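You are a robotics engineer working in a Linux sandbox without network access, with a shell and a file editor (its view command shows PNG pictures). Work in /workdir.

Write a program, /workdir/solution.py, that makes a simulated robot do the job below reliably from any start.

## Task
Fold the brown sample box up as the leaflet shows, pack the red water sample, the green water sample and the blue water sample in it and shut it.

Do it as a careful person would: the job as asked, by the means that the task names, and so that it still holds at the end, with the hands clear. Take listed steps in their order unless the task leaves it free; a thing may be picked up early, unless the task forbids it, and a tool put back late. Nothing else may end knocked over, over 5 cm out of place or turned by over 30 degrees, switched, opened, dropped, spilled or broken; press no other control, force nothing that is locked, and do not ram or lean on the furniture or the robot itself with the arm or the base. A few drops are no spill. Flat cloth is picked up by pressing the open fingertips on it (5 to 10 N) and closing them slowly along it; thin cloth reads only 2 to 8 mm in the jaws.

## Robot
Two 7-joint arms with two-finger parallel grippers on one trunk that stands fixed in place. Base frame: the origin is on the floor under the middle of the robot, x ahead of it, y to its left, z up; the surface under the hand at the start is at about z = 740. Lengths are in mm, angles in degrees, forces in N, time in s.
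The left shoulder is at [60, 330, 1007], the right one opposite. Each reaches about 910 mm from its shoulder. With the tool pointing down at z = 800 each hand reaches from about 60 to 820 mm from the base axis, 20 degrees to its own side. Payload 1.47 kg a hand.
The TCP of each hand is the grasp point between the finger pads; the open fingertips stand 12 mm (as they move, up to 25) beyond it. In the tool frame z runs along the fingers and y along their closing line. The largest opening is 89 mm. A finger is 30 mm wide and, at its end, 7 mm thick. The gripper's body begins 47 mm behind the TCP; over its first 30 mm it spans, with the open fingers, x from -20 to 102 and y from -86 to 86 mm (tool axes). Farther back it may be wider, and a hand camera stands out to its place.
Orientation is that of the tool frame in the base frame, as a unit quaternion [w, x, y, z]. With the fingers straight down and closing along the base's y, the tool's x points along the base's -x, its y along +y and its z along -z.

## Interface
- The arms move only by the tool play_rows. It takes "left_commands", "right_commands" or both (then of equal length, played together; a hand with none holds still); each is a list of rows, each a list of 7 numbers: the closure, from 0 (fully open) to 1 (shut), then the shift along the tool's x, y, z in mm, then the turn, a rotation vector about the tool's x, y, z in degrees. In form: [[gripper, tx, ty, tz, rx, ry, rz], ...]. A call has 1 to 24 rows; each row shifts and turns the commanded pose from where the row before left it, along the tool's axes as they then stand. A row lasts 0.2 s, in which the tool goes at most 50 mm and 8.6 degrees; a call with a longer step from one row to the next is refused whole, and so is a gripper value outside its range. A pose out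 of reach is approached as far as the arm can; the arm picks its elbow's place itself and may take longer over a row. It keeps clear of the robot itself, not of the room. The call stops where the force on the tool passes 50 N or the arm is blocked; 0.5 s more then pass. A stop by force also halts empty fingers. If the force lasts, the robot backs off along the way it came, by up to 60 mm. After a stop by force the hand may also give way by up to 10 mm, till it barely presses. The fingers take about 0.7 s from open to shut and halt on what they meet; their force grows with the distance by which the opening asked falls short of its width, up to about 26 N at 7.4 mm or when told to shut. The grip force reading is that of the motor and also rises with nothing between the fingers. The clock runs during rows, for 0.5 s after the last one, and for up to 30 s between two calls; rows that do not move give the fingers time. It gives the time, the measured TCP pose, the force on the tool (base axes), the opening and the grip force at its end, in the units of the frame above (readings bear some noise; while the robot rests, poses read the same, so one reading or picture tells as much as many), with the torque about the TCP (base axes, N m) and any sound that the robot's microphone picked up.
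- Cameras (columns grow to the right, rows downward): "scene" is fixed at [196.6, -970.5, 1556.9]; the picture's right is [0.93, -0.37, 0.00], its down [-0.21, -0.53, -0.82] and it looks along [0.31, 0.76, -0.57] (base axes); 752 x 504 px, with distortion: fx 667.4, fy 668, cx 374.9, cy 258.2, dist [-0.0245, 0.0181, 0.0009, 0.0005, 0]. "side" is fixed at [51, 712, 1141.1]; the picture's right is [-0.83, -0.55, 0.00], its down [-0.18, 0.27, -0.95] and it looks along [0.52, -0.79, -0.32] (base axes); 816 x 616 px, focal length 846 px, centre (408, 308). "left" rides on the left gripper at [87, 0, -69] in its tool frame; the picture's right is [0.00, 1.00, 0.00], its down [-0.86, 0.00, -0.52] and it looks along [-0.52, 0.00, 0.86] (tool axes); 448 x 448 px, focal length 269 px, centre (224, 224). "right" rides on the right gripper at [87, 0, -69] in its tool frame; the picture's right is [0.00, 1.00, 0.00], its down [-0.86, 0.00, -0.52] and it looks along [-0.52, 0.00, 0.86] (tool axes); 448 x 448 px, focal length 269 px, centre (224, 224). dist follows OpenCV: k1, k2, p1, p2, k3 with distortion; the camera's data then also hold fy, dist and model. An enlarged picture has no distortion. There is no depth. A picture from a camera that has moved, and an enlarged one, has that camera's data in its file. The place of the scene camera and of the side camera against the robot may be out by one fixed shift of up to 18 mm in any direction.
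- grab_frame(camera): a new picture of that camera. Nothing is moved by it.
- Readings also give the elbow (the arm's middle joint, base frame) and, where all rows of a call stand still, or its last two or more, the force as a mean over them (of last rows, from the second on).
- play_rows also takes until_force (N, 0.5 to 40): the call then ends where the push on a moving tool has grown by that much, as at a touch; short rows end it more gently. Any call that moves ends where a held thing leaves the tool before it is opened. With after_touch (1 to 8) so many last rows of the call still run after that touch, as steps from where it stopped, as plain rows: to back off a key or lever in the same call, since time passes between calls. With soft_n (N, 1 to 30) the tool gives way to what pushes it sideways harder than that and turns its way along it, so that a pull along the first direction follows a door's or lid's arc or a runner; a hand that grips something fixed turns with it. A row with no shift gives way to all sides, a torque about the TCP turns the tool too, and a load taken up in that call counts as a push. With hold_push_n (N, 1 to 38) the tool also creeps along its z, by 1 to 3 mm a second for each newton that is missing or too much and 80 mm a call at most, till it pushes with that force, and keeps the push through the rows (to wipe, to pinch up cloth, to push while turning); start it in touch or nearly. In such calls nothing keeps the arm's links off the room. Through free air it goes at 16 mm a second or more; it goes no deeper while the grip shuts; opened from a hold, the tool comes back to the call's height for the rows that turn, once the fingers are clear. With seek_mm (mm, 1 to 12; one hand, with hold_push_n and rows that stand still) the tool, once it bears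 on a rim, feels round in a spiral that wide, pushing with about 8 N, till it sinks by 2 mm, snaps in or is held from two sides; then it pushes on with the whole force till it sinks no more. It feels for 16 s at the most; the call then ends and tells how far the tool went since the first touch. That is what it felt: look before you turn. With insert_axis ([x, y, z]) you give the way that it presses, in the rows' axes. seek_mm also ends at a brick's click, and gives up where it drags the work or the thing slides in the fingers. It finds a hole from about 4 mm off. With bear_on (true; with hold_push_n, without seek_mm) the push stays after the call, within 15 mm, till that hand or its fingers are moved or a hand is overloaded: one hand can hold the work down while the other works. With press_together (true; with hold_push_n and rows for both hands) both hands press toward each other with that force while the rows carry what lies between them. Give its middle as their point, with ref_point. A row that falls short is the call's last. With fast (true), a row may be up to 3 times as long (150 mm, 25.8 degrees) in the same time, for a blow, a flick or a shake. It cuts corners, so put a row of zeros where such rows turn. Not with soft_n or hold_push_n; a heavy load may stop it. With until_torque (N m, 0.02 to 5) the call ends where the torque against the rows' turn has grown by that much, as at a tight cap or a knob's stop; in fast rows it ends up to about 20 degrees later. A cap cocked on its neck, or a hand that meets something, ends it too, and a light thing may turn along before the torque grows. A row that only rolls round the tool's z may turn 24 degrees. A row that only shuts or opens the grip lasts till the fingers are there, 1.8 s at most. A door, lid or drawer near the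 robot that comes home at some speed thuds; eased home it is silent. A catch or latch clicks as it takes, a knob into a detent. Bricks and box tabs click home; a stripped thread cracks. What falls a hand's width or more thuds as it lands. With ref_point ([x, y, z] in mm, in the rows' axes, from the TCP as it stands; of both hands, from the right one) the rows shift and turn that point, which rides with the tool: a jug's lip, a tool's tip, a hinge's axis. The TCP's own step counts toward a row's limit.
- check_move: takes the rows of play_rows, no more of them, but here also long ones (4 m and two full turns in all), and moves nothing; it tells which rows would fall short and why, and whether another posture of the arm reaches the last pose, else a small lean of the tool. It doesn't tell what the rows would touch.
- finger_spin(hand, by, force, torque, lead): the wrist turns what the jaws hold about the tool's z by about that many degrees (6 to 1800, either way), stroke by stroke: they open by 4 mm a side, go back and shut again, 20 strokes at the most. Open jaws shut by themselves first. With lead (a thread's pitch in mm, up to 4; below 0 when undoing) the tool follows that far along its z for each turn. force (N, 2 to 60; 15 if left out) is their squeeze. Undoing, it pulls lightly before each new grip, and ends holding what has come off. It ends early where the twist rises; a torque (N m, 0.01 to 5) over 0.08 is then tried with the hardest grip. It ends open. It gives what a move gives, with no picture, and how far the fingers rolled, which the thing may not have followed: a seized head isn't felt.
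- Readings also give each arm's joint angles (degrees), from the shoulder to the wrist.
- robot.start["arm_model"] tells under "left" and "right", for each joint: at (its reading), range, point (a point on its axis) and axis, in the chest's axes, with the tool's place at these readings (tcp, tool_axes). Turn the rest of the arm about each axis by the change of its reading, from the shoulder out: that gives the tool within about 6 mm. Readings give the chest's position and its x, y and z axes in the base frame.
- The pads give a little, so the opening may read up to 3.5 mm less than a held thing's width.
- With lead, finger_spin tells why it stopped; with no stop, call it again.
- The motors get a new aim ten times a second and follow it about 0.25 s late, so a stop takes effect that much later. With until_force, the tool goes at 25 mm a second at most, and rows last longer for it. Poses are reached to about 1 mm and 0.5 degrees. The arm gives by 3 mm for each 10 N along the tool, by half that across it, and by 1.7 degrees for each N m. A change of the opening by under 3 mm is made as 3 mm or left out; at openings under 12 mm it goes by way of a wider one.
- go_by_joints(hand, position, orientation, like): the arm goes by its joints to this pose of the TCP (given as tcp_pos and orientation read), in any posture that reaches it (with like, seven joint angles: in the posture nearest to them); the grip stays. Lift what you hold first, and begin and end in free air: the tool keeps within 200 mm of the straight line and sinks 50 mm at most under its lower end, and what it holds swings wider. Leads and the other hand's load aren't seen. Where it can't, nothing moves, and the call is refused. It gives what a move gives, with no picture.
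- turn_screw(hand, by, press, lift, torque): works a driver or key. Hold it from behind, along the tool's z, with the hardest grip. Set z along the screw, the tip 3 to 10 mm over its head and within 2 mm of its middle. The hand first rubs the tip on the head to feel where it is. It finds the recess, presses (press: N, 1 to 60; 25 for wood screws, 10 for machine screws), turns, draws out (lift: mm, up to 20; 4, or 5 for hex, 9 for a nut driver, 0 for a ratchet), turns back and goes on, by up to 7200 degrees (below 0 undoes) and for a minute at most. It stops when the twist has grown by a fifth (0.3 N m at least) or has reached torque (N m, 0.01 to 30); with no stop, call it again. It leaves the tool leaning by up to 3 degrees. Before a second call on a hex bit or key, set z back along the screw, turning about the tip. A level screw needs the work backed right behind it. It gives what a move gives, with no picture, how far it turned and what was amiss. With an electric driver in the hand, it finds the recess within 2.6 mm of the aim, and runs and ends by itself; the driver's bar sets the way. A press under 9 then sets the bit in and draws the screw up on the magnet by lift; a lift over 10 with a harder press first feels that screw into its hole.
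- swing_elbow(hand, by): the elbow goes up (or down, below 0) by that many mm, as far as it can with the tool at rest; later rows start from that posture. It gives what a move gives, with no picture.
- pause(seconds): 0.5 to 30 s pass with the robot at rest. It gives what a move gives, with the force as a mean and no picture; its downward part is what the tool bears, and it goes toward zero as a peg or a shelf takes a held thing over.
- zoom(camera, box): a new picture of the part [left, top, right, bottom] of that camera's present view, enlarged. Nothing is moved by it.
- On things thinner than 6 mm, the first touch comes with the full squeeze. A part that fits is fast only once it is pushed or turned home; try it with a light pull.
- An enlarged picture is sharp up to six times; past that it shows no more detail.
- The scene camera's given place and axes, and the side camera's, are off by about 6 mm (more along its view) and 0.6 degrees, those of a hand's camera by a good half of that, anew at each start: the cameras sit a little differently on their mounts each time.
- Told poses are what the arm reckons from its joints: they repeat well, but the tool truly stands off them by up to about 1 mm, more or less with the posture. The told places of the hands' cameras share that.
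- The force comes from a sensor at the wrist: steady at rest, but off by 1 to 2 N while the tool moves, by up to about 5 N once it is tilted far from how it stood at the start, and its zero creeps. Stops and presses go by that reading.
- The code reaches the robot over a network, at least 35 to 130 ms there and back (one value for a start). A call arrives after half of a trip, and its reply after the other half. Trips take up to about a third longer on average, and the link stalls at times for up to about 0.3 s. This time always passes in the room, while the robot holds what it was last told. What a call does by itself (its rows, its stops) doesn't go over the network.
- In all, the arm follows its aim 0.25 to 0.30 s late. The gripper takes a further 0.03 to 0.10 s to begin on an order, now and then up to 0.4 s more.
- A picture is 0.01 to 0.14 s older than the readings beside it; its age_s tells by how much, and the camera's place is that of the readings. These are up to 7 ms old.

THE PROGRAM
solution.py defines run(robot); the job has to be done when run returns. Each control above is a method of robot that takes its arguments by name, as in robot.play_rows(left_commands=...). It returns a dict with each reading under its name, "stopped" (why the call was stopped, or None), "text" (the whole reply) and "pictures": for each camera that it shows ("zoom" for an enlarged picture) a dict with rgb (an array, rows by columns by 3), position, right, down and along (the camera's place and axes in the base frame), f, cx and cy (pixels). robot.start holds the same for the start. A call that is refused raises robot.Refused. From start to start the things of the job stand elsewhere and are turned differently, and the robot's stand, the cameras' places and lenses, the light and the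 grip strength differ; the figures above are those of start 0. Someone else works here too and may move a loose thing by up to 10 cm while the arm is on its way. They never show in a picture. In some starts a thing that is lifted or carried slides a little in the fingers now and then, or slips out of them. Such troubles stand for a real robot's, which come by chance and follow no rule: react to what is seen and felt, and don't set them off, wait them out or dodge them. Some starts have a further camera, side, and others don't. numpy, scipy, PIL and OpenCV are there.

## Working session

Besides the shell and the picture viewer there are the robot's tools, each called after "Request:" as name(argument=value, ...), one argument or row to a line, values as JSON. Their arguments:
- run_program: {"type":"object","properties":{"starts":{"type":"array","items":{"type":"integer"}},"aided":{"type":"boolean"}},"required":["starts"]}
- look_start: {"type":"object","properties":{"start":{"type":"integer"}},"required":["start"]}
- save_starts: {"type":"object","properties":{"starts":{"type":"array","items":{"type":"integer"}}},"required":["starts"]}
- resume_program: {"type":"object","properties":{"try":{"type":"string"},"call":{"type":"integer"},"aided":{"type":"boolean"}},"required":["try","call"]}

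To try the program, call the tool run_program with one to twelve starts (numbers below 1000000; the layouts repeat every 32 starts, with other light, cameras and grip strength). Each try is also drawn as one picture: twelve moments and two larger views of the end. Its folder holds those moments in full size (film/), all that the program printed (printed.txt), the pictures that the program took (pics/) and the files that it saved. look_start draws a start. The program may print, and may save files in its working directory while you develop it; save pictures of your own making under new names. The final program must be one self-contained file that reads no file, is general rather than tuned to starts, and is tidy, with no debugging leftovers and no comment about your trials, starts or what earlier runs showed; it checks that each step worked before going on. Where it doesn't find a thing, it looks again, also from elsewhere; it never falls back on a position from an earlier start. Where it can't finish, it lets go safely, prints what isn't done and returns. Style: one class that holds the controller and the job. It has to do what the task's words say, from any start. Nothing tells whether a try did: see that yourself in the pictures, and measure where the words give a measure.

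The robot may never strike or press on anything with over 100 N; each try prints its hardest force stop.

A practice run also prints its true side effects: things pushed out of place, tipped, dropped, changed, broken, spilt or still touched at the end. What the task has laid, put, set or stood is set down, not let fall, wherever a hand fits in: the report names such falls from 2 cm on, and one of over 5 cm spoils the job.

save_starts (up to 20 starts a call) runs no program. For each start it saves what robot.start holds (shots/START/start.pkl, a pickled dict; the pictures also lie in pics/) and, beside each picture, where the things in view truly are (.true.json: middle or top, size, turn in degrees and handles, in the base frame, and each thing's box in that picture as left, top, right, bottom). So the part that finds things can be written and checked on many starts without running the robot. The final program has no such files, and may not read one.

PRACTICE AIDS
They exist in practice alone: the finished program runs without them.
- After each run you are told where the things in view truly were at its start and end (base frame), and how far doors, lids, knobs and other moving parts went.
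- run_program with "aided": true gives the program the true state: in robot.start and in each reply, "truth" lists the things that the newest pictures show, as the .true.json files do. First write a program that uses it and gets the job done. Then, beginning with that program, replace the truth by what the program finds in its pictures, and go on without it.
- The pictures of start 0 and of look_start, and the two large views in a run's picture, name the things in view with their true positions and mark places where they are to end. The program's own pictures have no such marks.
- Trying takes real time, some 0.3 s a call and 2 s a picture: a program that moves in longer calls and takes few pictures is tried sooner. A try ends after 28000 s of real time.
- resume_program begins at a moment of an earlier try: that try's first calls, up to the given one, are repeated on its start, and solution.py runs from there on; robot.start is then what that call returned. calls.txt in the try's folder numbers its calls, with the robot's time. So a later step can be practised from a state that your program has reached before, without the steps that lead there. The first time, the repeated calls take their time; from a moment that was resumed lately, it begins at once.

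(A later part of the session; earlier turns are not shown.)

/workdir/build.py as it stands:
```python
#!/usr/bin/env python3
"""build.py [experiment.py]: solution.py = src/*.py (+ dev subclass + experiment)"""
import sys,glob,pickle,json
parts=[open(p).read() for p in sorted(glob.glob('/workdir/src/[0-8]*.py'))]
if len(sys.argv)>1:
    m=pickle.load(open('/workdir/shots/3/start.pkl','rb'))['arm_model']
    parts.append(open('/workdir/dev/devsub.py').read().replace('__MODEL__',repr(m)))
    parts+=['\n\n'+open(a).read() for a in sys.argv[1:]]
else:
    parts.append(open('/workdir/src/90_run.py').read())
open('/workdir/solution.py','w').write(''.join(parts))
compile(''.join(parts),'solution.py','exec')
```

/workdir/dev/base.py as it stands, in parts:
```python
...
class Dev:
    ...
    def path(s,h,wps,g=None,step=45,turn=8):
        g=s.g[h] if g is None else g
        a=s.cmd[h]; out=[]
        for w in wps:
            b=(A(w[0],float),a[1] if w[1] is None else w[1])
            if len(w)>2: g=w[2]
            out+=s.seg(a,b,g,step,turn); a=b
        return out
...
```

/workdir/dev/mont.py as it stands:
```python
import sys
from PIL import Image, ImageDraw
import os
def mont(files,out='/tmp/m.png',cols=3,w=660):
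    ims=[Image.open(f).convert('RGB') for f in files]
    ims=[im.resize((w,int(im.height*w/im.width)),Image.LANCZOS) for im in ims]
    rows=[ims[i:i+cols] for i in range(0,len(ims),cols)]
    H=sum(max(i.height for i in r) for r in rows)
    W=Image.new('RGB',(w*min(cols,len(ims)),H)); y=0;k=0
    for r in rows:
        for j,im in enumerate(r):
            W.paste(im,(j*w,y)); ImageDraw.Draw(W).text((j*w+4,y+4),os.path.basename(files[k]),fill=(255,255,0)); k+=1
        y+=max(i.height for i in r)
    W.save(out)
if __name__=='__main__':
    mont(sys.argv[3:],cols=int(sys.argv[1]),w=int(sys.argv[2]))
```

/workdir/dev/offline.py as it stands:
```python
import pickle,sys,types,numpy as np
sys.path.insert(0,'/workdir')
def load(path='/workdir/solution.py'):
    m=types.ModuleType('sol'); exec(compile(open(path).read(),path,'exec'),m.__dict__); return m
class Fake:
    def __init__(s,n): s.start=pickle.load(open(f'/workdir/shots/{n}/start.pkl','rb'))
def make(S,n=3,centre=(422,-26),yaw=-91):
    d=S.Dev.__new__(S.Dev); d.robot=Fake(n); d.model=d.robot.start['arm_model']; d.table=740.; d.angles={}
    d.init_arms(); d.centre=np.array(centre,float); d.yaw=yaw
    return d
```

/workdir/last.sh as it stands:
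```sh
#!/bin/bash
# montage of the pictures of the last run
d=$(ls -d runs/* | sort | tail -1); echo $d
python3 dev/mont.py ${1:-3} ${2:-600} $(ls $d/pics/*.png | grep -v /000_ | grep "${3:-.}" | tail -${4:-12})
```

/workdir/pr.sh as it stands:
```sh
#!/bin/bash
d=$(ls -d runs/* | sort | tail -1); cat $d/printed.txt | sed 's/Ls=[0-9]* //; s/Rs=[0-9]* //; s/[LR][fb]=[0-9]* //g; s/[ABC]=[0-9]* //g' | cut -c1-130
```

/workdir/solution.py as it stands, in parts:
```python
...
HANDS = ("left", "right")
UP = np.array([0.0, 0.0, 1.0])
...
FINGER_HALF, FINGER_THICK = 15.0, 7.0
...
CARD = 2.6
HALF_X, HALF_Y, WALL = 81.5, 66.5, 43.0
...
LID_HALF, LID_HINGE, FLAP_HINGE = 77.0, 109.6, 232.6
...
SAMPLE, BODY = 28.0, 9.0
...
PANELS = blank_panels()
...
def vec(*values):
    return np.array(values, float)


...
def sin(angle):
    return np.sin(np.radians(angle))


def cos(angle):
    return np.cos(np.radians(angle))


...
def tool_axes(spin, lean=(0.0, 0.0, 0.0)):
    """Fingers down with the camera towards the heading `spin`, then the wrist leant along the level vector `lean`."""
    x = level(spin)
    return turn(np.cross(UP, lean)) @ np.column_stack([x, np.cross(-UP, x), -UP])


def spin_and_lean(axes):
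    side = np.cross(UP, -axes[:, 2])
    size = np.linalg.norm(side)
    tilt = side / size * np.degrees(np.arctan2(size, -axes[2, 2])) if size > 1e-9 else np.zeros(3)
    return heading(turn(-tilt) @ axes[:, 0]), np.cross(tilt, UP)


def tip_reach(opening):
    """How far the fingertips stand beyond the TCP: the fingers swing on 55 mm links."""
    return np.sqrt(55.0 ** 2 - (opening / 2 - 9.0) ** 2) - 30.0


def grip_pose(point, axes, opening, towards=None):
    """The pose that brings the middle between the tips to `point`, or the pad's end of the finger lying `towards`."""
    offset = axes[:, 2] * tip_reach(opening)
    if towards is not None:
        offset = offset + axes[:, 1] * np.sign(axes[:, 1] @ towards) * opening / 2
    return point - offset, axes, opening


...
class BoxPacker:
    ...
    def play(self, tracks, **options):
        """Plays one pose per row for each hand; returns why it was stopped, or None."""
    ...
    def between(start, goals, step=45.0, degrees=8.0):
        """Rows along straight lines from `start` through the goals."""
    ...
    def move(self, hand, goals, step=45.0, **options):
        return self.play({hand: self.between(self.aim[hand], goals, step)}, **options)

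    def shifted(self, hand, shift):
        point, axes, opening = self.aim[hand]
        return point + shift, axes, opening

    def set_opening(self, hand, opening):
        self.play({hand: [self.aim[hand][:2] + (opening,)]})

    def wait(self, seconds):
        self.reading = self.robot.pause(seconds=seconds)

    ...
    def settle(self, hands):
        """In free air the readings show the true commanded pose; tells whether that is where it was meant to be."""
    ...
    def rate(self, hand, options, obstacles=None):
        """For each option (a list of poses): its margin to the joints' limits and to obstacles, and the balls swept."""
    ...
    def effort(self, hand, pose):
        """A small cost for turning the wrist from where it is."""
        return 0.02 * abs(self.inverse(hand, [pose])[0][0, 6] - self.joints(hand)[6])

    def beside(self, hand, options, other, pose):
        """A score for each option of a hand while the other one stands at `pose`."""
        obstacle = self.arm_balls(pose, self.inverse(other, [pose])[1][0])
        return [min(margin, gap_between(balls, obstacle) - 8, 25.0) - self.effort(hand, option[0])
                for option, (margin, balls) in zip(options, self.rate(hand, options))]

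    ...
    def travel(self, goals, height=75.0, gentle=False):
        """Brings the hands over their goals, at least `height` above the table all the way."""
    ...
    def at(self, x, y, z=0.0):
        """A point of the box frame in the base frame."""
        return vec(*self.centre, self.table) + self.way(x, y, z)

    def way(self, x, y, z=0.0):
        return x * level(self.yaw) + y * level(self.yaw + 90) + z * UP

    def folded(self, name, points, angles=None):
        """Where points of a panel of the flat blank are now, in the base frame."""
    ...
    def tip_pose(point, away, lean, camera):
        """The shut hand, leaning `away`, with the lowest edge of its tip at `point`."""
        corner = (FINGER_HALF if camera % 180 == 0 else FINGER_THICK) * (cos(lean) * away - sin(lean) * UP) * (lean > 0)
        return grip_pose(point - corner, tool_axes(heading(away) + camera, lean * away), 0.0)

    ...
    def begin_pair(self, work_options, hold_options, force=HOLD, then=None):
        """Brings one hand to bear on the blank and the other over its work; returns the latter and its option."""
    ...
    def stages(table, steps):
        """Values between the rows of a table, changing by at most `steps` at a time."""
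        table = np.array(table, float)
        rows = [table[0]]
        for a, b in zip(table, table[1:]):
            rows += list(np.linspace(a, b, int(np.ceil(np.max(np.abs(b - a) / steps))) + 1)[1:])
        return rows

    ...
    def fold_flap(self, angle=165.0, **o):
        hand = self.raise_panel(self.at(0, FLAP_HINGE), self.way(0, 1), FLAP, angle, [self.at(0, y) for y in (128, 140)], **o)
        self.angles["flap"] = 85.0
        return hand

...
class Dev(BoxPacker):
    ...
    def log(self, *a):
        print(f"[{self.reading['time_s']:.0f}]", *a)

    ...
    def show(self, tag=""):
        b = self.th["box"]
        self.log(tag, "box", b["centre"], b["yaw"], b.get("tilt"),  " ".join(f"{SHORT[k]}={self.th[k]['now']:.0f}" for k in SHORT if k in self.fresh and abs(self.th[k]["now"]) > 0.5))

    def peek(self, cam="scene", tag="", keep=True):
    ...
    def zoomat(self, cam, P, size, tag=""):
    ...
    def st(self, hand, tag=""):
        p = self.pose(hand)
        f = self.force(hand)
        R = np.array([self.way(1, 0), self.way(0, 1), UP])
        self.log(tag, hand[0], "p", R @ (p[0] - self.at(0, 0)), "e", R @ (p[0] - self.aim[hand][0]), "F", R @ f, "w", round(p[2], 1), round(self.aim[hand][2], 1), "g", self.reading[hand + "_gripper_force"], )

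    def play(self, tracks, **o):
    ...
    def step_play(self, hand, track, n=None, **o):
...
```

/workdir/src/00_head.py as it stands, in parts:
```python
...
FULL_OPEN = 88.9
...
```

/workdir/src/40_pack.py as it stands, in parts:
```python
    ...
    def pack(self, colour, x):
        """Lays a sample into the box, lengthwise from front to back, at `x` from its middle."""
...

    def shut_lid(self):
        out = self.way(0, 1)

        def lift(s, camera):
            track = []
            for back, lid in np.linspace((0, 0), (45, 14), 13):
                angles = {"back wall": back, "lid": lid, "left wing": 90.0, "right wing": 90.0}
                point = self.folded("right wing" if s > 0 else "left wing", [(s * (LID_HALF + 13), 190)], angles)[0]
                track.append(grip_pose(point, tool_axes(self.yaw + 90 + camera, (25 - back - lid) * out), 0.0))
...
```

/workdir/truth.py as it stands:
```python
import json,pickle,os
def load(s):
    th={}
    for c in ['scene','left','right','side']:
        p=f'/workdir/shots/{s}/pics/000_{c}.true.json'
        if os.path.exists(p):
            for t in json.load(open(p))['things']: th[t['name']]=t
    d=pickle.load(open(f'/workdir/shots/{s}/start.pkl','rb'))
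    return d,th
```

```bash
cd /workdir; cat runs/041_start3/solution.py | tail -22; python3 - <<'E'
s=open('/workdir/src/40_pack.py').read()
i=s.index("    def shut_lid(self):")
s=s[:i]+'''    def raise_lid(self):
        """Lifts the lid by a wing, then pushes it over so that it stays upright; the other hand holds the box down."""
        out = self.way(0, 1)

        def lift(s, camera):
            track = []
            for back, lid in np.linspace((0, 0), (45, 14), 13):
                angles = {"back wall": back, "lid": lid, "left wing": 90.0, "right wing": 90.0}
                point = self.folded("right wing" if s > 0 else "left wing", [(s * (LID_HALF + 13), 190)], angles)[0]
                track.append(grip_pose(point, tool_axes(self.yaw + 90 + camera, (25 - back - lid) * out), 0.0))
            return track

        def push(camera, back, lid, inset=18.0):
            slope = back + lid
            lean = np.interp(slope, [70, 110, 145, 180], [20, 35, 35, 0])
            face = max(slope, 90 - lean)
            corner = self.folded("lid", [(0, FLAP_HINGE)], {"back wall": back, "lid": lid})[0]
            point = corner + (2.0 * sin(face) - inset * cos(face)) * out - (CARD / 2 * cos(face) + inset * sin(face)) * UP
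            axes = tool_axes(self.yaw + 90 + camera, lean * out)
            return grip_pose(point + FINGER_HALF * (cos(lean) * out - sin(lean) * UP), axes, 0.0)

        rising = self.stages([(8, 3), (30, 9), (90, 12), (90, 45)], 6.0)
        plans = list(itertools.product((-1, 1), (0, 180)))
        options = [[lift(*plan)[0][:2] + (36.0,), *lift(*plan)[3::3], *(push(plan[1], *row) for row in rising[::-3])] for plan in plans]
        holds = [[self.tip_pose(self.at(0, -8, CARD + SAMPLE + 4), -out, lean, camera)]
                 for lean, camera in itertools.product((35, 50), (0, 90, 270))]
        hand, index = self.begin_pair(options, holds, 14.0)
        track = lift(*plans[index])
        self.set_opening(hand, 0.0)
        self.step_play(hand, track[1:])
        self.move(hand, track[:4:-1])
        self.set_opening(hand, 36.0)
        self.peek(hand, "released")
        track = [push(plans[index][1], *row) for row in rising]
        self.move(hand, [self.shifted(hand, 55 * UP)], 15.0)
        point, axes, opening = track[0]
        self.move(hand, [(point + 45 * out + 90 * UP, axes, opening), (point + 40 * out, axes, opening)], 20.0)
        self.move(hand, [track[0]], 6.0)
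        self.step_play(hand, track[1:])
        self.wait(8.0)
        self.move(hand, track[:-14:-2], 20.0)
        self.move(hand, [self.shifted(hand, 30 * out + 30 * UP)])
        self.peek(hand, "upright")
        return hand

    def clamp_pose(self, camera, back, lid, opening=85.0):
        """The open hand behind the lid: its inner fingertip presses the lid, its outer pad ends behind the back wall."""
        out, slope = self.way(0, 1), back + lid
        hinge = self.folded("lid", [(0, LID_HINGE)], {"back wall": back})[0]
        along, normal = cos(slope) * out + sin(slope) * UP, sin(slope) * out - cos(slope) * UP
        lean = min(np.interp(slope, [90, 130], [34, 30]), np.degrees(np.arcsin(min(1.0, (14 + 80 * sin(max(slope, 90))) / opening))))
        across = cos(lean) * out - sin(lean) * UP
        clear = CARD / 2 + max(0.0, FINGER_THICK * across @ normal)
        reach = np.interp(slope, [90, 150], [100, 80])
        if slope > 150:
            reach = min(84.0, (self.at(0, HALF_Y + 1.0) - hinge - clear * normal - opening * across) @ out / cos(slope))
        point = hinge + reach * along + clear * normal
        return grip_pose(point, tool_axes(self.yaw + 90 + camera, lean * out), opening, -out)

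    def tuck_pose(self, camera, lid, flap, beyond=0.0, lean=8.0):
        """The shut hand in front of the lid, the inner edge of its tip on the flap's outer face."""
        out = self.way(0, 1)
        face = 91.0 + lid + flap
        point = self.folded("flap", [(0, FLAP_HINGE + 22.0)], {"back wall": 91.0, "lid": lid, "flap": flap})[0]
        point = point + (CARD / 2 - beyond) * (sin(face) * out - cos(face) * UP)
        corner = (FINGER_HALF if camera % 180 == 0 else FINGER_THICK) * (cos(lean) * out + sin(lean) * UP)
        return grip_pose(point - corner, tool_axes(self.yaw - 90 + camera, -lean * out), 0.0)

    def shut_lid(self, hand):
        out, other = self.way(0, 1), HANDS[hand == "left"]
        first, second = self.stages([(50, 25), (90, 25), (91, 38)], 5.0), self.stages([(91, 38), (91, 68)], 5.0)[1:]
        options = [[self.clamp_pose(camera, *row) for row in first[::4] + second[::3] + [(91, 90)]] for camera in (90, 270)]
        scores = [min(margin, 30) - self.effort(hand, option[0]) for option, (margin, _) in zip(options, self.rate(hand, options))]
        camera = (90, 270)[int(np.argmax(scores))]
        self.log("clamp", scores)
        point, axes, opening = self.clamp_pose(camera, *first[0])
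        self.travel({hand: (point + 35 * out, axes, opening)}, 70.0)
        self.chunk, self.peeking = 4, True
        self.step_play(hand, self.between(self.aim[hand], [self.clamp_pose(camera, *row) for row in first], 15.0))
        tucks = [[self.tuck_pose(c, 68, 50, -10), self.tuck_pose(c, 78, 98, 9)] for c in (0, 90, 270)]
        scores = self.beside(other, tucks, hand, self.clamp_pose(camera, 91, 78))
        self.log("tuck", scores)
        tucker = (0, 90, 270)[int(np.argmax(vec(*scores) + [5, 0, 0]))]
        self.move(other, [self.shifted(other, 6 * UP), self.shifted(other, 10 * UP - 90 * self.aim[other][1][:, 2]),
                          self.shifted(other, 60 * UP - 150 * out)])
        self.bearing.discard(other)
        self.settle([other])
        self.step_play(hand, [self.clamp_pose(camera, *row) for row in second])
        point, axes, opening = self.tuck_pose(tucker, 68, 50, -10)
        self.travel({other: (point - 40 * out, axes, opening)}, 70.0)
        self.move(other, [(point, axes, opening)], 15.0)
        self.zoomat("scene", self.at(0, 0, 50), 300, "before tuck")
        self.chunk = 3
        self.step_play(other, [self.tuck_pose(tucker, 68, flap, beyond) for flap, beyond in np.linspace((52, 0), (102, 9), 12)])
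        self.st(hand, "backstop")
        self.zoomat("scene", self.at(0, 0, 50), 300, "bent")
        for lid, flap in np.linspace((68, 102), (77, 96), 4)[1:]:
            self.play({hand: [self.clamp_pose(camera, 91, lid)], other: [self.tuck_pose(tucker, lid, flap, 9)]})
            self.st(other, "down"); self.st(hand, "down"); self.peek(other)
        self.zoomat("scene", self.at(0, 0, 50), 300, "entered")
        self.move(other, [self.shifted(other, -15 * out + 3 * UP)], 4.0)
        self.peek(other, "let go")
        self.move(other, [self.shifted(other, -30 * out + 40 * UP)], 15.0)
        self.step_play(hand, [self.clamp_pose(camera, 91, lid) for lid in np.linspace(79, 94, 9)])
        self.zoomat("scene", self.at(0, 0, 50), 300, "pressed")
        self.wait(3.0)
        self.move(hand, [self.shifted(hand, 5 * out + 8 * UP), self.shifted(hand, 10 * out + 70 * UP)], 8.0)
        return hand
'''
open('/workdir/src/40_pack.py','w').write(s)
E
cat > exp/e1.py <<'E'
def run(robot):
    d = Dev(robot)
    d.angles.update({k: 90 for k in PANELS if "side" in k or "ear" in k or "wing" in k or k in ("front wall", "wall top", "inner wall")})
    d.show()
    d.samples = {"red": ((525, -215), 37), "green": ((722, -172), 161), "blue": ((650, 210), 4)}
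    d.peek(d.fold_flap(100.0, dwell=8.0), "flap", keep=False)
    d.angles["flap"] = 57
    for c, x in (("red", -46), ("green", 0), ("blue", 46)):
        h = d.pack(c, x)
    d.peek(h, "packed", keep=False)
    h = d.raise_lid()
    d.peek(d.shut_lid(h), "shut")
    d.wait(5)
    d.zoomat("scene", d.at(0, 0, 20), 300)
E
python3 build.py exp/e1.py; cat > /tmp/t.py <<'E'
import sys; sys.path.insert(0,'/workdir/dev')
import offline, numpy as np
S=offline.load(); d=offline.make(S,3,(441,-69),0)
for row in [(50,25),(70,25),(90,25),(91,38),(91,50),(91,58),(91,60),(91,68),(91,77),(91,85),(91,94)]:
    p,a,o=d.clamp_pose(90,*row); mid=p+a[:,2]*S.tip_reach(o)-d.at(0,0); y=a[:,1]*np.sign(a[1,1])
    print(row, mid-y*o/2, mid+y*o/2, S.spin_and_lean(a)[1])
for row in [(68,50,-10),(68,52,0),(68,102,9),(77,96,9)]:
    p,a,o=d.tuck_pose(0,*row); mid=p+a[:,2]*S.tip_reach(o)-d.at(0,0); print(row, mid-a[:,0]*15, mid+a[:,0]*15)
E
python3 /tmp/t.py
```

```text
    def step_play(self, hand, track, n=None, **o):
        n = n or getattr(self, "chunk", 99)
        for k in range(0, len(track), n):
            stop = self.stroke(hand, track[k:k + n], **o)
            self.st(hand, f"row{k + n}")
            if getattr(self, "peeking", False):
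                self.peek(hand)
            if stop:
                return stop


def run(robot):
    d = Dev(robot)
    d.angles.update({k: 90 for k in PANELS if "side" in k or "ear" in k or "wing" in k or k in ("front wall", "wall top", "inner wall", "flap")})
    d.show()
    d.samples = {"red": (vec(525, -215), 37), "green": (vec(722, -172), 161), "blue": (vec(650, 210), 4)}
    for c, x in (("red", -46), ("green", 0), ("blue", 46)):
        d.peek(d.pack(c, x), c, keep=False)
    d.peek(d.shut_lid(), "shut")
    d.wait(10)
    d.zoomat("scene", d.at(0, 0, 20), 300)
(50, 25) [ -0.  127.7 128.9] [  0.  198.2  81.3] [ 0. 34. -0.]
(70, 25) [ -0.   79.4 140.4] [  0.  150.3  93.4] [ 0.  33.5 -0. ]
(90, 25) [ -0.   32.4 129.7] [  0.  104.9  85.2] [ 0.  31.5 -0. ]
(91, 38) [ -0.   13.9 114.4] [ 0.  87.5 71.8] [ 0.  30.1 -0. ]
(91, 50) [-0.   2.8 98.5] [ 0.  76.4 56. ] [ 0. 30. -0.]
(91, 58) [-0.  -2.4 87. ] [ 0.  71.2 44.5] [ 0. 30. -0.]
(91, 60) [-0.  -6.1 85.7] [ 0.  67.5 43.2] [ 0. 30. -0.]
(91, 68) [-0.  -6.1 73.4] [ 0.  67.5 30.9] [ 0. 30. -0.]
(91, 77) [ -0.  -11.8  62.2] [ 0.  67.5 31.6] [ 0.  21.1 -0. ]
(91, 85) [ -0.  -15.2  51.4] [ 0.  67.5 31.8] [ 0.  13.3 -0. ]
(91, 94) [ -0.  -17.2  38.4] [ 0.  67.5 31.4] [ 0.   4.7 -0. ]
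(68, 50, -10) [ -0.  -73.8  87.7] [   0.  -103.5   83.5]
(68, 52, 0) [ -0.  -68.6  78.3] [  0.  -98.3  74.1]
(68, 102, 9) [ -0.  -44.9  65.5] [  0.  -74.6  61.4]
(77, 96, 9) [ -0.  -49.2  47.3] [  0.  -78.9  43.1]
```

```bash
cd /workdir; sed -i 's/np.linspace((68, 102), (77, 96), 4)/np.linspace((68, 102), (75.5, 97), 4)/' src/40_pack.py; python3 build.py exp/e1.py
```

```text
(no output)
```

Request:
resume_program(
  try="runs/040_start3",
  call=267,
  aided=true,
)

```text
start 3: the program ran to its end; ended at 563 s after 120 calls; force stops 0; side effects: none; picture: runs/048_start3/film.png
truly, at the start (base frame, mm): brown sample box middle [411.0, -29.0, 741.0], turned -90.0 degrees; red water sample middle [525.0, -215.0, 754.0], turned 37.0 degrees; brown sample box inside top [412.0, -29.0, 743.0], turned -90.0 degrees; green water sample middle [722.0, -172.0, 754.0], turned 161.0 degrees; blue water sample middle [650.0, 210.0, 754.0], turned 4.0 degrees; brown sample box right side middle [411.0, -132.0, 741.0], turned to 0.0 degrees (shut 90.0, open 0.0); brown sample box right back ear middle [498.0, -132.0, 741.0], turned to 0.0 degrees (shut 90.0, open 0.0); brown sample box right front ear middle [320.0, -132.0, 741.0], turned to -0.0 degrees (shut 90.0, open 0.0); brown sample box left side middle [411.0, 74.0, 741.0], turned to 0.0 degrees (shut 90.0, open 0.0); brown sample box left front ear middle [320.0, 74.0, 741.0], turned to -0.0 degrees (shut 90.0, open 0.0); brown sample box right lid wing middle [585.0, -122.0, 741.0], turned to 0.0 degrees (shut 90.0, open 0.0); brown sample box left back ear middle [498.0, 74.0, 741.0], turned to 0.0 degrees (shut 90.0, open 0.0); brown sample box front wall middle [322.0, -29.0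, 741.0], turned to -0.0 degrees (shut 90.0, open 0.0); brown sample box back wall middle [499.0, -29.0, 741.0], turned to -0.0 degrees (shut 90.0, open 0.0); brown sample box wall top middle [298.0, -29.0, 741.0], turned to -0.0 degrees (shut 90.0, open 0.0); brown sample box inner wall middle [273.0, -29.0, 741.0], turned to -0.0 degrees (shut 90.0, open 0.0)
truly, at the end (base frame, mm): brown sample box middle [442.0, -70.0, 741.0], turned 0.0 degrees; red water sample middle [396.0, -67.0, 757.0], turned -90.0 degrees; brown sample box inside top [442.0, -68.0, 743.0], turned 0.0 degrees; green water sample middle [442.0, -70.0, 757.0], turned -90.0 degrees; blue water sample middle [488.0, -68.0, 757.0], turned -90.0 degrees; brown sample box lid middle [442.0, -63.0, 782.0], turned to 95.5 degrees (shut 90.0, open 0.0); brown sample box wall top middle [442.0, -133.0, 785.0], turned to 88.4 degrees (shut 90.0, open 0.0); brown sample box back wall middle [442.0, -2.0, 763.0], turned to 87.2 degrees (shut 90.0, open 0.0); brown sample box front wall middle [442.0, -137.0, 763.0], turned to 89.3 degrees (shut 90.0, open 0.0); brown sample box inner wall middle [442.0, -129.0, 764.0], turned to 90.7 degrees (shut 90.0, open 0.0); brown sample box lid flap middle [442.0, -125.0, 761.0], turned to 84.0 degrees (shut 90.0, open 0.0); brown sample box left back ear middle [385.0, -6.0, 763.0], turned to 89.3 degrees (shut 90.0, open 0.0); brown sample box right back ear middle [499.0, -6.0, 763.0], turned to 89.4 degrees (shut 90.0, open 0.0); brown sample box left front ear middle [387.0, -133.0, 763.0], turned to 89.5 degrees (shut 90.0, open 0.0); brown sample box right front ear middle [496.0, -133.0, 763.0], turned to 89.5 degrees (shut 90.0, open 0.0); brown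 sample box left lid wing middle [366.0, -65.0, 765.0], turned to 94.9 degrees (shut 90.0, open 0.0)
truly, parts that move: brown sample box right side turns from 90 (shut) to 0 (open) degrees: 0 at the start, 0 to 89.7 on the way, 89.7 at the end; brown sample box right back ear turns from 90 (shut) to 0 (open) degrees: 0 at the start, 0 to 90 on the way, 89.4 at the end; brown sample box right front ear turns from 90 (shut) to 0 (open) degrees: -0 at the start, -0 to 89.5 on the way, 89.5 at the end; brown sample box left side turns from 90 (shut) to 0 (open) degrees: 0 at the start, 0 to 89.9 on the way, 89.8 at the end; brown sample box left front ear turns from 90 (shut) to 0 (open) degrees: -0 at the start, -0 to 89.5 on the way, 89.5 at the end; brown sample box right lid wing turns from 90 (shut) to 0 (open) degrees: 0 at the start, 0 to 90.4 on the way, 87.5 at the end; brown sample box left back ear turns from 90 (shut) to 0 (open) degrees: 0 at the start, 0 to 90 on the way, 89.3 at the end; brown sample box front wall turns from 90 (shut) to 0 (open) degrees: -0 at the start, -0 to 89.3 on the way, 89.3 at the end
540] row9 r p [ -0.3 -71.6  87.7] e [-0.3 -0.7 -0.4] F [ 0.9 -3.3  0.6] w 0.0 0.0 g 22.0
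[540]  box [443.0, -67.0, 741.0] 0.0 0 Ls=90 Rf=90 Lb=89 Rb=89 A=89 B=88 D=87 L=72 Lw=95 Rw=87 F=92
[542] row12 r p [ -0.4 -64.5  86.7] e [-0.4 -1.4 -0.8] F [ 0.1 -4.1 -0.1] w 0.0 0.0 g 22.3
[542]  box [443.0, -67.0, 741.0] 0.0 0 Ls=90 Rf=90 Lb=89 Rb=89 A=89 B=88 D=87 L=73 Lw=95 Rw=87 F=109
[542] backstop l p [-0.2 39.8 63.8] e [-0.2  2.3 -0.1] F [-0.9  3.2  0.1] w 85.8 85.0 g 1.8
[542] bent box [443.0, -67.0, 741.0] 0.0 0 Ls=90 Rf=90 Lb=89 Rb=89 A=89 B=88 D=87 L=73 Lw=95 Rw=87 F=109
[542] down r p [ -0.3 -65.4  81.7] e [-0.3 -0.8 -0.8] F [ 0.6 -3.3  0.2] w 0.0 0.0 g 22.1
[542] down l p [-0.3 37.9 62.4] e [-0.3  1.7 -0.4] F [-0.8  3.2  0.9] w 85.8 85.0 g 1.9
[542]  box [443.0, -67.0, 741.0] 0.0 0 Ls=90 Rf=90 Lb=89 Rb=89 A=89 B=88 D=87 L=75 Lw=95 Rw=87 F=110
[543] down r p [ -0.6 -66.7  76.9] e [-0.6 -0.9 -0.5] F [ 0.6 -3.3  0. ] w 0.0 0.0 g 22.0
[543] down l p [-0.3 36.6 61.7] e [-0.3  1.8  0.1] F [-0.4  3.   0.5] w 85.8 85.0 g 1.2
[543]  box [442.0, -67.0, 741.0] 0.0 0 Ls=90 Rf=90 Lb=89 Rb=89 A=89 B=88 D=88 L=77 Lw=95 Rw=87 F=109
[544] down r p [ -0.6 -67.8  71.7] e [-0.6 -0.9 -0.6] F [ 0.8 -2.7  0.2] w 0.0 0.0 g 21.8
[544] down l p [-0.2 35.4 60.4] e [-0.2  1.9  0. ] F [-0.7  2.8  0.3] w 85.0 85.0 g 0.9
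[544]  box [442.0, -67.0, 741.0] 0.0 0 Ls=90 Rf=90 Lb=89 Rb=89 A=89 B=88 D=88 L=79 Lw=95 Rw=87 F=108
[544] entered box [442.0, -67.0, 741.0] 0.0 0 Lf=90 Rf=90 Lb=89 Rb=89 A=89 B=88 C=91 D=88 L=79 Lw=95 F=108
[546] let go box [442.0, -69.0, 741.0] 0.0 0 Lf=90 Rf=90 Lb=89 Rb=89 A=89 B=88 C=91 D=88 L=79 Lw=95 F=94
[548] row3 l p [-0.5 31.2 56.6] e [-0.5  1.   0.3] F [-0.4 -0.8  1.5] w 85.0 85.0 g 1.1
[548]  box [442.0, -70.0, 741.0] 0.0 0 Ls=90 Rs=89 Lb=89 Rb=89 B=88 C=91 D=86 L=87 Lw=95 Rw=87 F=90
[550] row6 l p [-0.4 29.3 52.4] e [-0.4  1.2 -0.2] F [-1.  -1.3  2. ] w 85.0 85.0 g 1.1
[550]  box [442.0, -70.0, 741.0] 0.0 0 Ls=90 Rs=89 Lb=89 Rb=89 B=88 C=91 D=87 L=92 Lw=95 Rw=87 F=87
[551] row9 l p [-0.2 26.5 50.6] e [-0.2  0.2  2.1] F [-1.3 -0.   5.1] w 85.8 85.0 g 2.1
[551]  box [442.0, -70.0, 741.0] 0.0 0 Ls=90 Rs=90 Lb=89 Rb=90 B=88 C=91 D=87 L=95 Lw=95 Rw=88 F=84
[551] pressed box [442.0, -70.0, 741.0] 0.0 0 Ls=90 Rs=90 Lb=89 Rb=90 B=88 C=91 D=87 L=96 Lw=95 Rw=88 F=84
[557] shut box [442.0, -70.0, 741.0] 0.0 0 Lf=90 Rf=90 Lb=89 Rb=89 A=89 B=88 C=91 D=87 L=96 Lw=95 F=84
[563]  box [442.0, -70.0, 741.0] 0.0 0 Lf=90 Rf=90 Lb=89 Rb=89 A=89 B=88 C=91 D=87 L=96 Lw=95 F=84
```

```bash
cd /workdir; ./pr.sh | sed -n '1,400p' | grep -v " row" | tail -42 | head -28; grep -i -c click runs/048_start3/printed.txt; ./last.sh 3 520 zoom 6
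```

```text
[441] down r p [-45.9  11.4  38. ] e [0.  0.  0.3] F [ 0.5 -0.2  0.9] w 28.0 20.0 g 27.0
[450] gripped r p [ 290.  -104.5   36.5] e [0.5 1.4 0.7] F [ 0.5 -0.2  0.4] w 28.0 20.0 g 27.8
[457] down r p [ 0.2 11.5 39.5] e [0.  0.  0.2] F [ 0.3 -0.3  0.7] w 28.0 20.0 g 27.5
[468] gripped l p [199.9 277.8  35.2] e [-0.1 -0.6 -0.6] F [-0.4 -0.3  0.1] w 28.0 20.0 g 27.4
[476] down l p [46.3 11.3 37.9] e [0.  0.  0.3] F [-0.4  0.2  0.5] w 28.0 20.0 g 27.6
[478] packed box [441.0, -69.0, 741.0] 0.0 0 Rw=81
[478] pair 26 left 3 right 3
[487] drift [ 0.1  0.9 -0. ]
[496] released box [442.0, -68.0, 741.0] 0.0 0 Rw=81 F=55
[520] upright box [442.0, -68.0, 741.0] 0.0 0 D=49 L=23 F=55
[520] clamp [np.float64(-14.308399396942912), np.float64(29.291708593076333)]
[525]  box [442.0, -68.0, 741.0] 0.0 0 D=57 L=24 F=55
[526]  box [442.0, -68.0, 741.0] 0.0 0 D=72 L=29 Lw=95 Rw=81 F=55
[528]  box [442.0, -68.0, 741.0] 0.0 0 D=86 L=34 Lw=95 Rw=81 F=55
[530]  box [442.0, -68.0, 741.0] 0.0 0 D=91 L=38 Lw=95 Rw=81 F=55
[530] tuck [np.float64(0.36232651839626184), np.float64(-28.577827622443984), np.float64(-32.17750774658431)]
[533]  box [442.0, -68.0, 741.0] 0.0 0 D=91 L=59 Lw=95 Rw=86 F=55
[534]  box [442.0, -68.0, 741.0] 0.0 0 D=91 L=68 Lw=95 Rw=87 F=55
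[536] before tuck box [442.0, -68.0, 741.0] 0.0 0 D=91 L=68 Lw=95 Rw=87 F=55
[538]  box [442.0, -68.0, 741.0] 0.0 0 D=90 L=69 Lw=95 Rw=87 F=64
[539]  box [443.0, -67.0, 741.0] 0.0 0 D=88 L=71 Lw=95 Rw=87 F=77
[540]  box [443.0, -67.0, 741.0] 0.0 0 D=87 L=72 Lw=95 Rw=87 F=92
[542]  box [443.0, -67.0, 741.0] 0.0 0 D=87 L=73 Lw=95 Rw=87 F=109
[542] backstop l p [-0.2 39.8 63.8] e [-0.2  2.3 -0.1] F [-0.9  3.2  0.1] w 85.8 85.0 g 1.8
[542] bent box [443.0, -67.0, 741.0] 0.0 0 D=87 L=73 Lw=95 Rw=87 F=109
[542] down r p [ -0.3 -65.4  81.7] e [-0.3 -0.8 -0.8] F [ 0.6 -3.3  0.2] w 0.0 0.0 g 22.1
[542] down l p [-0.3 37.9 62.4] e [-0.3  1.7 -0.4] F [-0.8  3.2  0.9] w 85.8 85.0 g 1.9
[542]  box [443.0, -67.0, 741.0] 0.0 0 D=87 L=75 Lw=95 Rw=87 F=110
0
runs/048_start3
```

View /tmp/m.png

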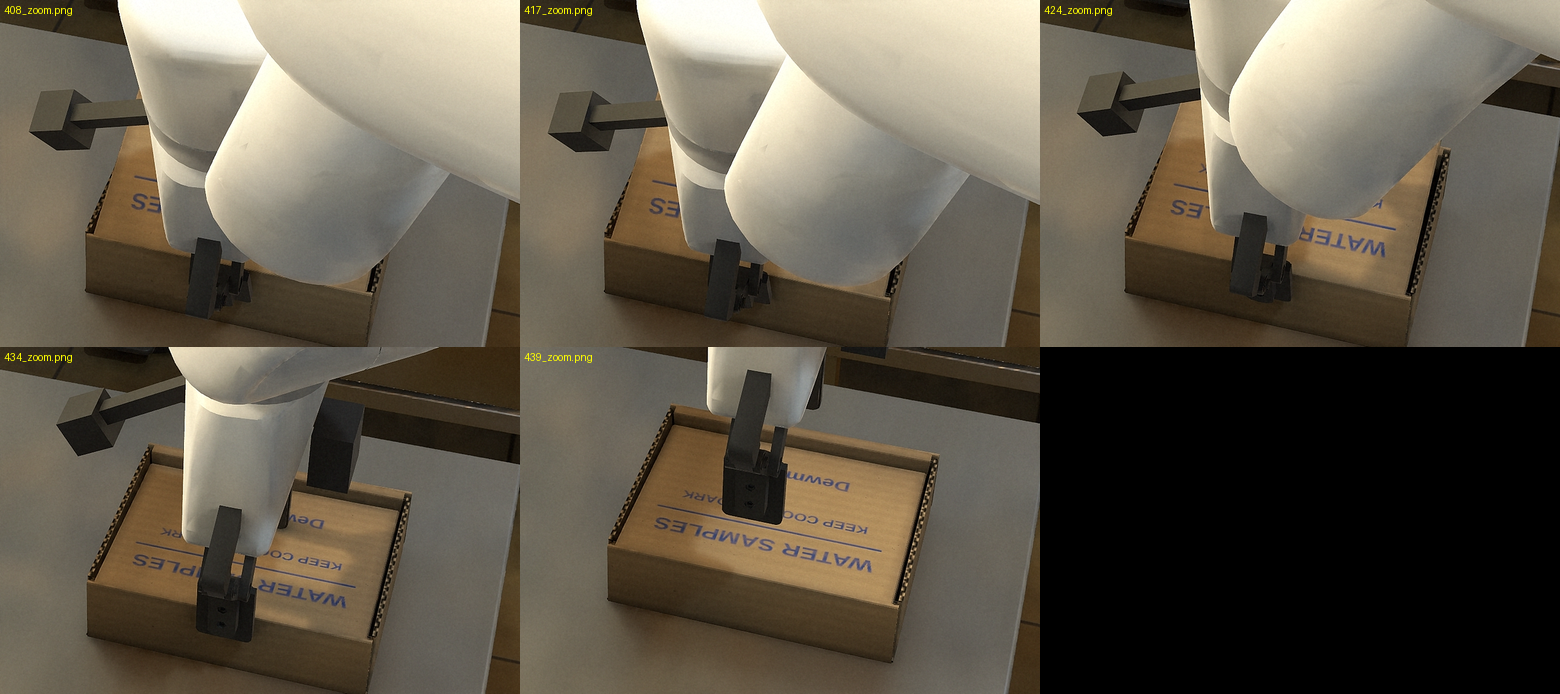

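```bash
cd /workdir; python3 - <<'E'
import sys; sys.path.insert(0,'.')
import truth, numpy as np
np.set_printoptions(precision=0,suppress=True)
for s in list(range(0,32))+[35,67]:
    st,th=truth.load(s)
    th={t['name']:t for t in th} if isinstance(th,list) else th
    b=th['brown sample box']
    print(s,b['centre'],b['yaw'],np.array(st['left_tcp_pos']),np.array(st['right_tcp_pos']),np.array(st['chest position']),list(st['pictures']), round(st['pictures']['left']['f']))
E
python3 dev/mont.py 6 300 $(for s in 0 1 2 4 5 7 19 24 31; do echo shots/$s/pics/000_left.png shots/$s/pics/000_right.png; done)
```

```text
0 [572.0, -10.0, 741.0] 75.0 [ 436.  152. 1022.] [ 420. -194. 1048.] [   0.   -0. 1007.] ['scene', 'right', 'left', 'side'] 269
1 [582.0, -13.0, 741.0] -136.0 [499. 237. 994.] [ 581. -286.  990.] [   0.   -0. 1007.] ['scene', 'right', 'left', 'side'] 269
2 [376.0, -26.0, 741.0] -86.0 [450. 107. 982.] [ 397. -237. 1081.] [  -0.   -0. 1007.] ['scene', 'right', 'left', 'side'] 269
3 [411.0, -29.0, 741.0] -90.0 [ 376.  110. 1071.] [ 410. -215. 1029.] [  -0.    0. 1007.] ['scene', 'right', 'left', 'side'] 269
4 [615.0, 80.0, 741.0] -142.0 [ 414.  207. 1082.] [ 370. -126. 1072.] [  -0.   -0. 1007.] ['scene', 'right', 'left', 'side'] 269
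5 [520.0, -6.0, 741.0] -124.0 [453.  95. 987.] [ 543. -257.  976.] [  -0.    0. 1007.] ['scene', 'right', 'left', 'side'] 269
6 [490.0, -6.0, 741.0] -122.0 [ 448.  116. 1034.] [ 414. -207. 1045.] [   0.    0. 1007.] ['scene', 'right', 'left', 'side'] 269
7 [523.0, -67.0, 741.0] -142.0 [ 442.  138. 1011.] [ 426. -294. 1044.] [   0.   -0. 1007.] ['scene', 'right', 'left', 'side'] 269
8 [524.0, -64.0, 741.0] -135.0 [ 485.  104. 1008.] [ 400. -288. 1083.] [  -0.    0. 1007.] ['scene', 'right', 'left', 'side'] 269
9 [584.0, 28.0, 741.0] -120.0 [ 414.  206. 1046.] [ 435. -158. 1010.] [  -0.    0. 1007.] ['scene', 'right', 'left', 'side'] 269
10 [628.0, -108.0, 741.0] 37.0 [ 440.  142. 1047.] [ 395. -241. 1076.] [  -0.   -0. 1007.] ['scene', 'right', 'left', 'side'] 269
11 [501.0, -95.0, 741.0] -121.0 [ 382.   88. 1060.] [ 416. -348. 1081.] [   0.    0. 1007.] ['scene', 'right', 'left', 'side'] 269
12 [543.0, 27.0, 741.0] -161.0 [ 442.  138. 1038.] [ 482. -287. 1023.] [   0.   -0. 1007.] ['scene', 'right', 'left', 'side'] 269
13 [519.0, -51.0, 741.0] -146.0 [449. 111. 982.] [ 528. -382. 1018.] [  -0.    0. 1007.] ['scene', 'right', 'left', 'side'] 269
14 [572.0, 9.0, 741.0] -131.0 [ 445.  124. 1033.] [ 456. -246. 1060.] [   0.   -0. 1007.] ['scene', 'right', 'left', 'side'] 269
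15 [498.0, -52.0, 741.0] -89.0 [ 491.  110. 1054.] [ 384. -259. 1081.] [  -0.    0. 1007.] ['scene', 'right', 'left', 'side'] 269
16 [426.0, 36.0, 741.0] -78.0 [436. 155. 994.] [ 558. -234.  981.] [  -0.   -0. 1007.] ['scene', 'right', 'left', 'side'] 269
17 [472.0, -42.0, 741.0] 98.0 [495.  86. 998.] [ 477. -257.  977.] [   0.   -0. 1007.] ['scene', 'right', 'left', 'side'] 269
18 [518.0, 33.0, 741.0] -120.0 [ 434.  161. 1040.] [ 414. -207. 1029.] [  -0.    0. 1007.] ['scene', 'right', 'left', 'side'] 269
19 [518.0, -35.0, 741.0] -157.0 [ 446.  124. 1039.] [ 471. -283. 1028.] [   0.    0. 1007.] ['scene', 'right', 'left', 'side'] 269
20 [551.0, -201.0, 741.0] 47.0 [ 461.   34. 1011.] [ 496. -419.  982.] [   0.    0. 1007.] ['scene', 'right', 'left', 'side'] 269
21 [555.0, 60.0, 741.0] -119.0 [ 460.  271. 1000.] [ 380.  -93. 1079.] [   0.    0. 1007.] ['scene', 'right', 'left', 'side'] 269
22 [468.0, -4.0, 741.0] -128.0 [ 439.  148. 1012.] [ 404. -226. 1057.] [  -0.   -0. 1007.] ['scene', 'right', 'left', 'side'] 269
23 [351.0, -26.0, 741.0] -97.0 [ 375.  114. 1076.] [ 408. -218. 1039.] [  -0.   -0. 1007.] ['scene', 'right', 'left', 'side'] 269
24 [513.0, -16.0, 741.0] -146.0 [ 372.  123. 1075.] [ 518. -211.  982.] [  -0.    0. 1007.] ['scene', 'right', 'left', 'side'] 269
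25 [545.0, -18.0, 741.0] -104.0 [ 429.  172. 1036.] [ 466. -188. 1067.] [   0.    0. 1007.] ['scene', 'right', 'left', 'side'] 269
26 [543.0, 70.0, 741.0] -145.0 [ 414.  206. 1082.] [ 433. -165. 1020.] [  -0.    0. 1007.] ['scene', 'right', 'left', 'side'] 269
27 [533.0, -74.0, 741.0] -128.0 [ 453.   93. 1015.] [ 388. -253. 1071.] [  -0.    0. 1007.] ['scene', 'right', 'left', 'side'] 269
28 [405.0, -20.0, 741.0] -95.0 [ 450.  106. 1054.] [ 407. -220. 1055.] [   0.    0. 1007.] ['scene', 'right', 'left', 'side'] 269
29 [603.0, -154.0, 741.0] 57.0 [ 384.   81. 1078.] [ 392. -300. 1068.] [  -0.   -0. 1007.] ['scene', 'right', 'left', 'side'] 269
30 [394.0, -27.0, 741.0] -82.0 [552. 184. 979.] [ 424. -186. 1033.] [  -0.    0. 1007.] ['scene', 'right', 'left', 'side'] 269
31 [575.0, -32.0, 742.0] -96.0 [490. 160. 974.] [ 414. -208. 1021.] [  -0.   -0. 1007.] ['scene', 'right', 'left', 'side'] 269
35 [411.0, -29.0, 741.0] -90.0 [ 370.  128. 1075.] [ 595. -294.  990.] [   0.    0. 1007.] ['scene', 'right', 'left', 'side'] 269
67 [411.0, -29.0, 741.0] -90.0 [469. 142. 984.] [ 457. -241.  991.] [   0.    0. 1007.] ['scene', 'right', 'left', 'side'] 269
```

View /tmp/m.png

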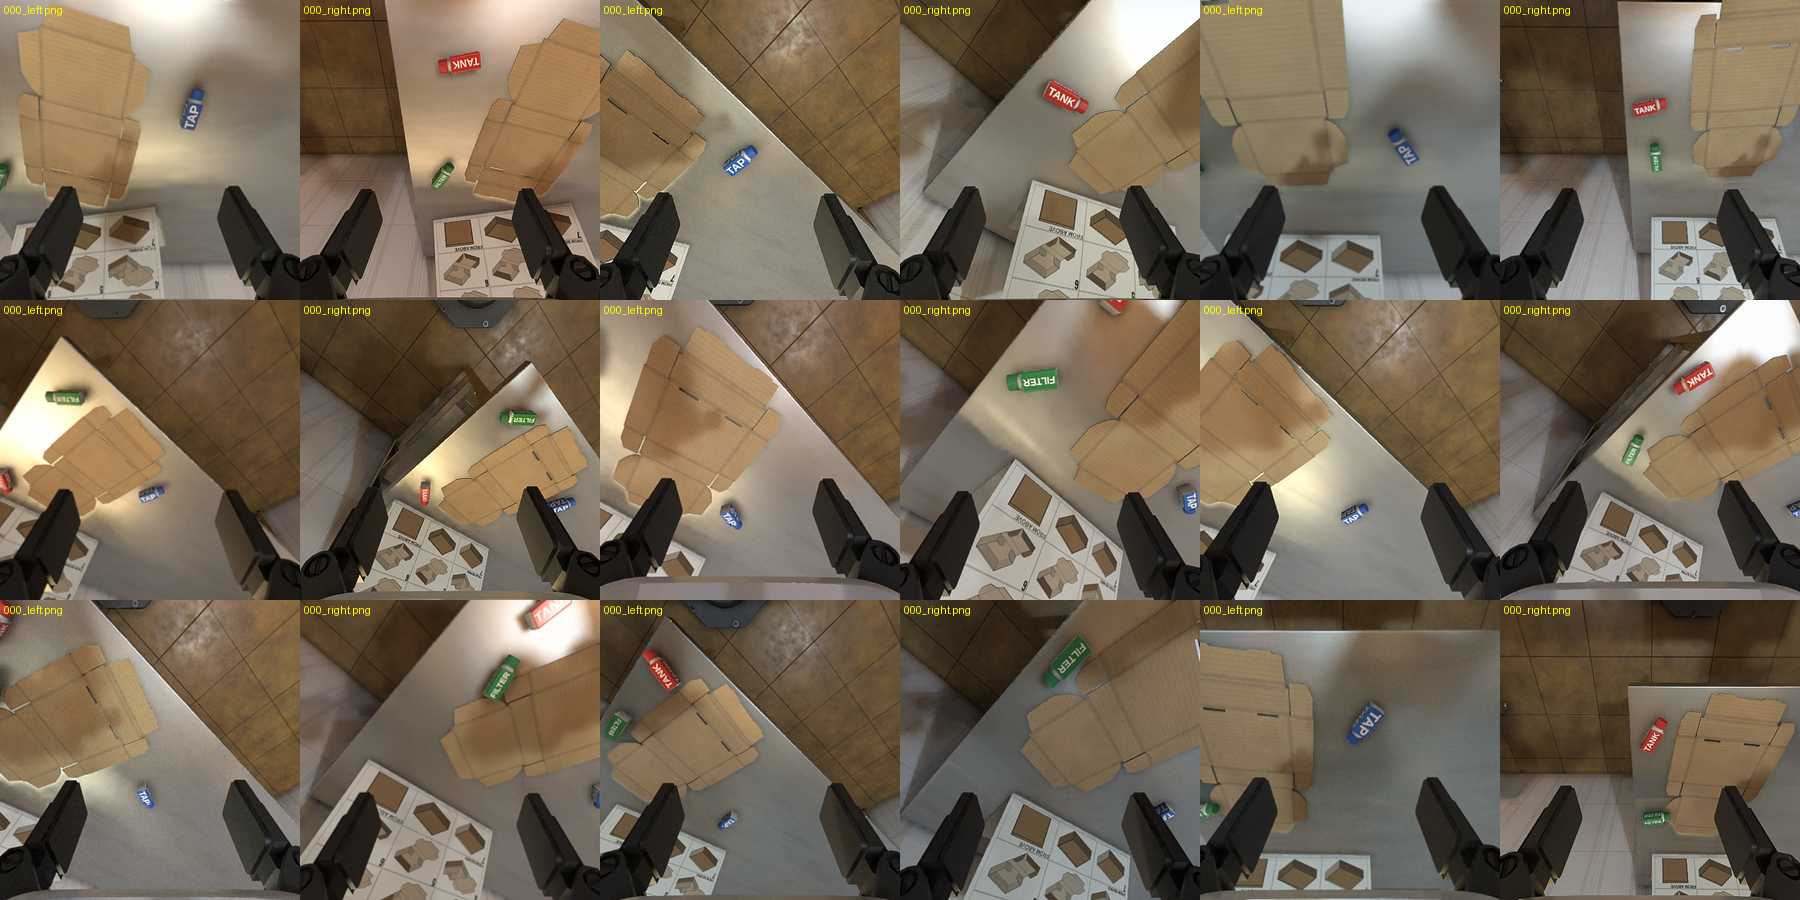

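```bash
cd /workdir; cat truth.py; cat dev/vis.py; cat shots/3/pics/000_left.json; python3 - <<'E'
import pickle
s=pickle.load(open('/workdir/shots/3/start.pkl','rb'))
print(s.keys()); print({k:(v if k!='rgb' else v.shape) for k,v in s['pictures']['left'].items()})
E
cat runs/048_start3/pics/$(ls runs/048_start3/pics | grep left.json | head -1)
```

```text
import json,pickle,os
def load(s):
    th={}
    for c in ['scene','left','right','side']:
        p=f'/workdir/shots/{s}/pics/000_{c}.true.json'
        if os.path.exists(p):
            for t in json.load(open(p))['things']: th[t['name']]=t
    d=pickle.load(open(f'/workdir/shots/{s}/start.pkl','rb'))
    return d,th
import numpy as np, cv2, json
from PIL import Image
A=np.array
def loadpic(p):
    p=p.replace('.png','')
    c=json.load(open(p+'.json')); c['rgb']=A(Image.open(p+'.png').convert('RGB')); return c
def project(c,P):
    d=A(P,float)-A(c['position']); z=d@A(c['along']); x=d@A(c['right'])/z; y=d@A(c['down'])/z
    if 'dist' in c and c['dist'] is not None:
        k1,k2,p1,p2,k3=c['dist']; r=x*x+y*y; k=1+k1*r+k2*r*r+k3*r**3
        x,y=x*k+2*p1*x*y+p2*(r+2*x*x),y*k+p1*(r+2*y*y)+2*p2*x*y
    u=c['cx']+c['f']*x; v=c['cy']+c.get('fy',c['f'])*y
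    return np.stack([np.where(z>1,u,-1e4),np.where(z>1,v,-1e4)],-1)
def rect(c,org,yaw,xr,yr,res,z):
    xs=np.arange(xr[0],xr[1],res); ys=np.arange(yr[1],yr[0],-res)
    X,Y=np.meshgrid(xs,ys); a=np.radians(yaw)
    P=np.stack([org[0]+X*np.cos(a)-Y*np.sin(a),org[1]+X*np.sin(a)+Y*np.cos(a),X*0+z],-1)
    uv=project(c,P).astype(np.float32)-0.5
    return cv2.remap(c['rgb'],uv[...,0],uv[...,1],cv2.INTER_CUBIC)
{"position": [288.5, 109.8, 1140.6], "right": [-0.0001, 1.0, -0.0003], "down": [0.8557, 0.0002, 0.5175], "along": [0.5175, -0.0002, -0.8557], "f": 268.8, "cx": 224.0, "cy": 224.0, "age_s": 0.019}dict_keys(['stopped', 'text', 'time_s', 'left_tcp_pos', 'left_orientation', 'left_ft_force', 'left_wrist_torque', 'left_grip_width', 'left_gripper_force', 'left_joint angles', 'left_elbow', 'right_tcp_pos', 'right_orientation', 'right_ft_force', 'right_wrist_torque', 'right_grip_width', 'right_gripper_force', 'right_joint angles', 'right_elbow', 'chest position', 'chest axes', 'pictures', 'arm_model'])
{'position': array([ 288.5,  109.8, 1140.6]), 'right': array([-1.e-04,  1.e+00, -3.e-04]), 'down': array([8.557e-01, 2.000e-04, 5.175e-01]), 'along': array([ 5.175e-01, -2.000e-04, -8.557e-01]), 'f': 268.8, 'cx': 224.0, 'cy': 224.0, 'age_s': 0.019, 'rgb': (448, 448, 3)}
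{"position": [357.7, 18.4, 909.2], "right": [1.0, 0.0021, 0.0007], "down": [0.0014, -0.856, 0.517], "along": [0.0017, -0.517, -0.856], "f": 268.8, "cx": 224.0, "cy": 224.0, "age_s": 0.045}
```

```bash
cd /workdir; cat > exp/survey.py <<'E'
import pickle
SURVEY = (((500, 200, 200), (500, -260, 160)), ((540, 130, 20), (540, -190, -20)), ((470, 170, 90), (470, -230, -90)))
def run(robot):
    d = Dev(robot)
    out = []
    def keep(r, hand):
        p = dict(r["pictures"][hand]); p["rgb"] = cv2.imencode(".png", p["rgb"])[1]
        out.append((hand, p, {k: v for k, v in r.items() if k not in ("pictures", "text")}))
    for h in HANDS:
        keep(robot.start, h)
    for stops in SURVEY:
        d.travel({h: (vec(x, y, 1075), tool_axes(spin), FULL_OPEN) for h, (x, y, spin) in zip(HANDS, stops)}, 280.0)
        for h in HANDS:
            keep(robot.grab_frame(camera=h), h)
    pickle.dump(out, open("survey.pkl", "wb"))
E
python3 build.py exp/survey.py
```

```text
(no output)
```

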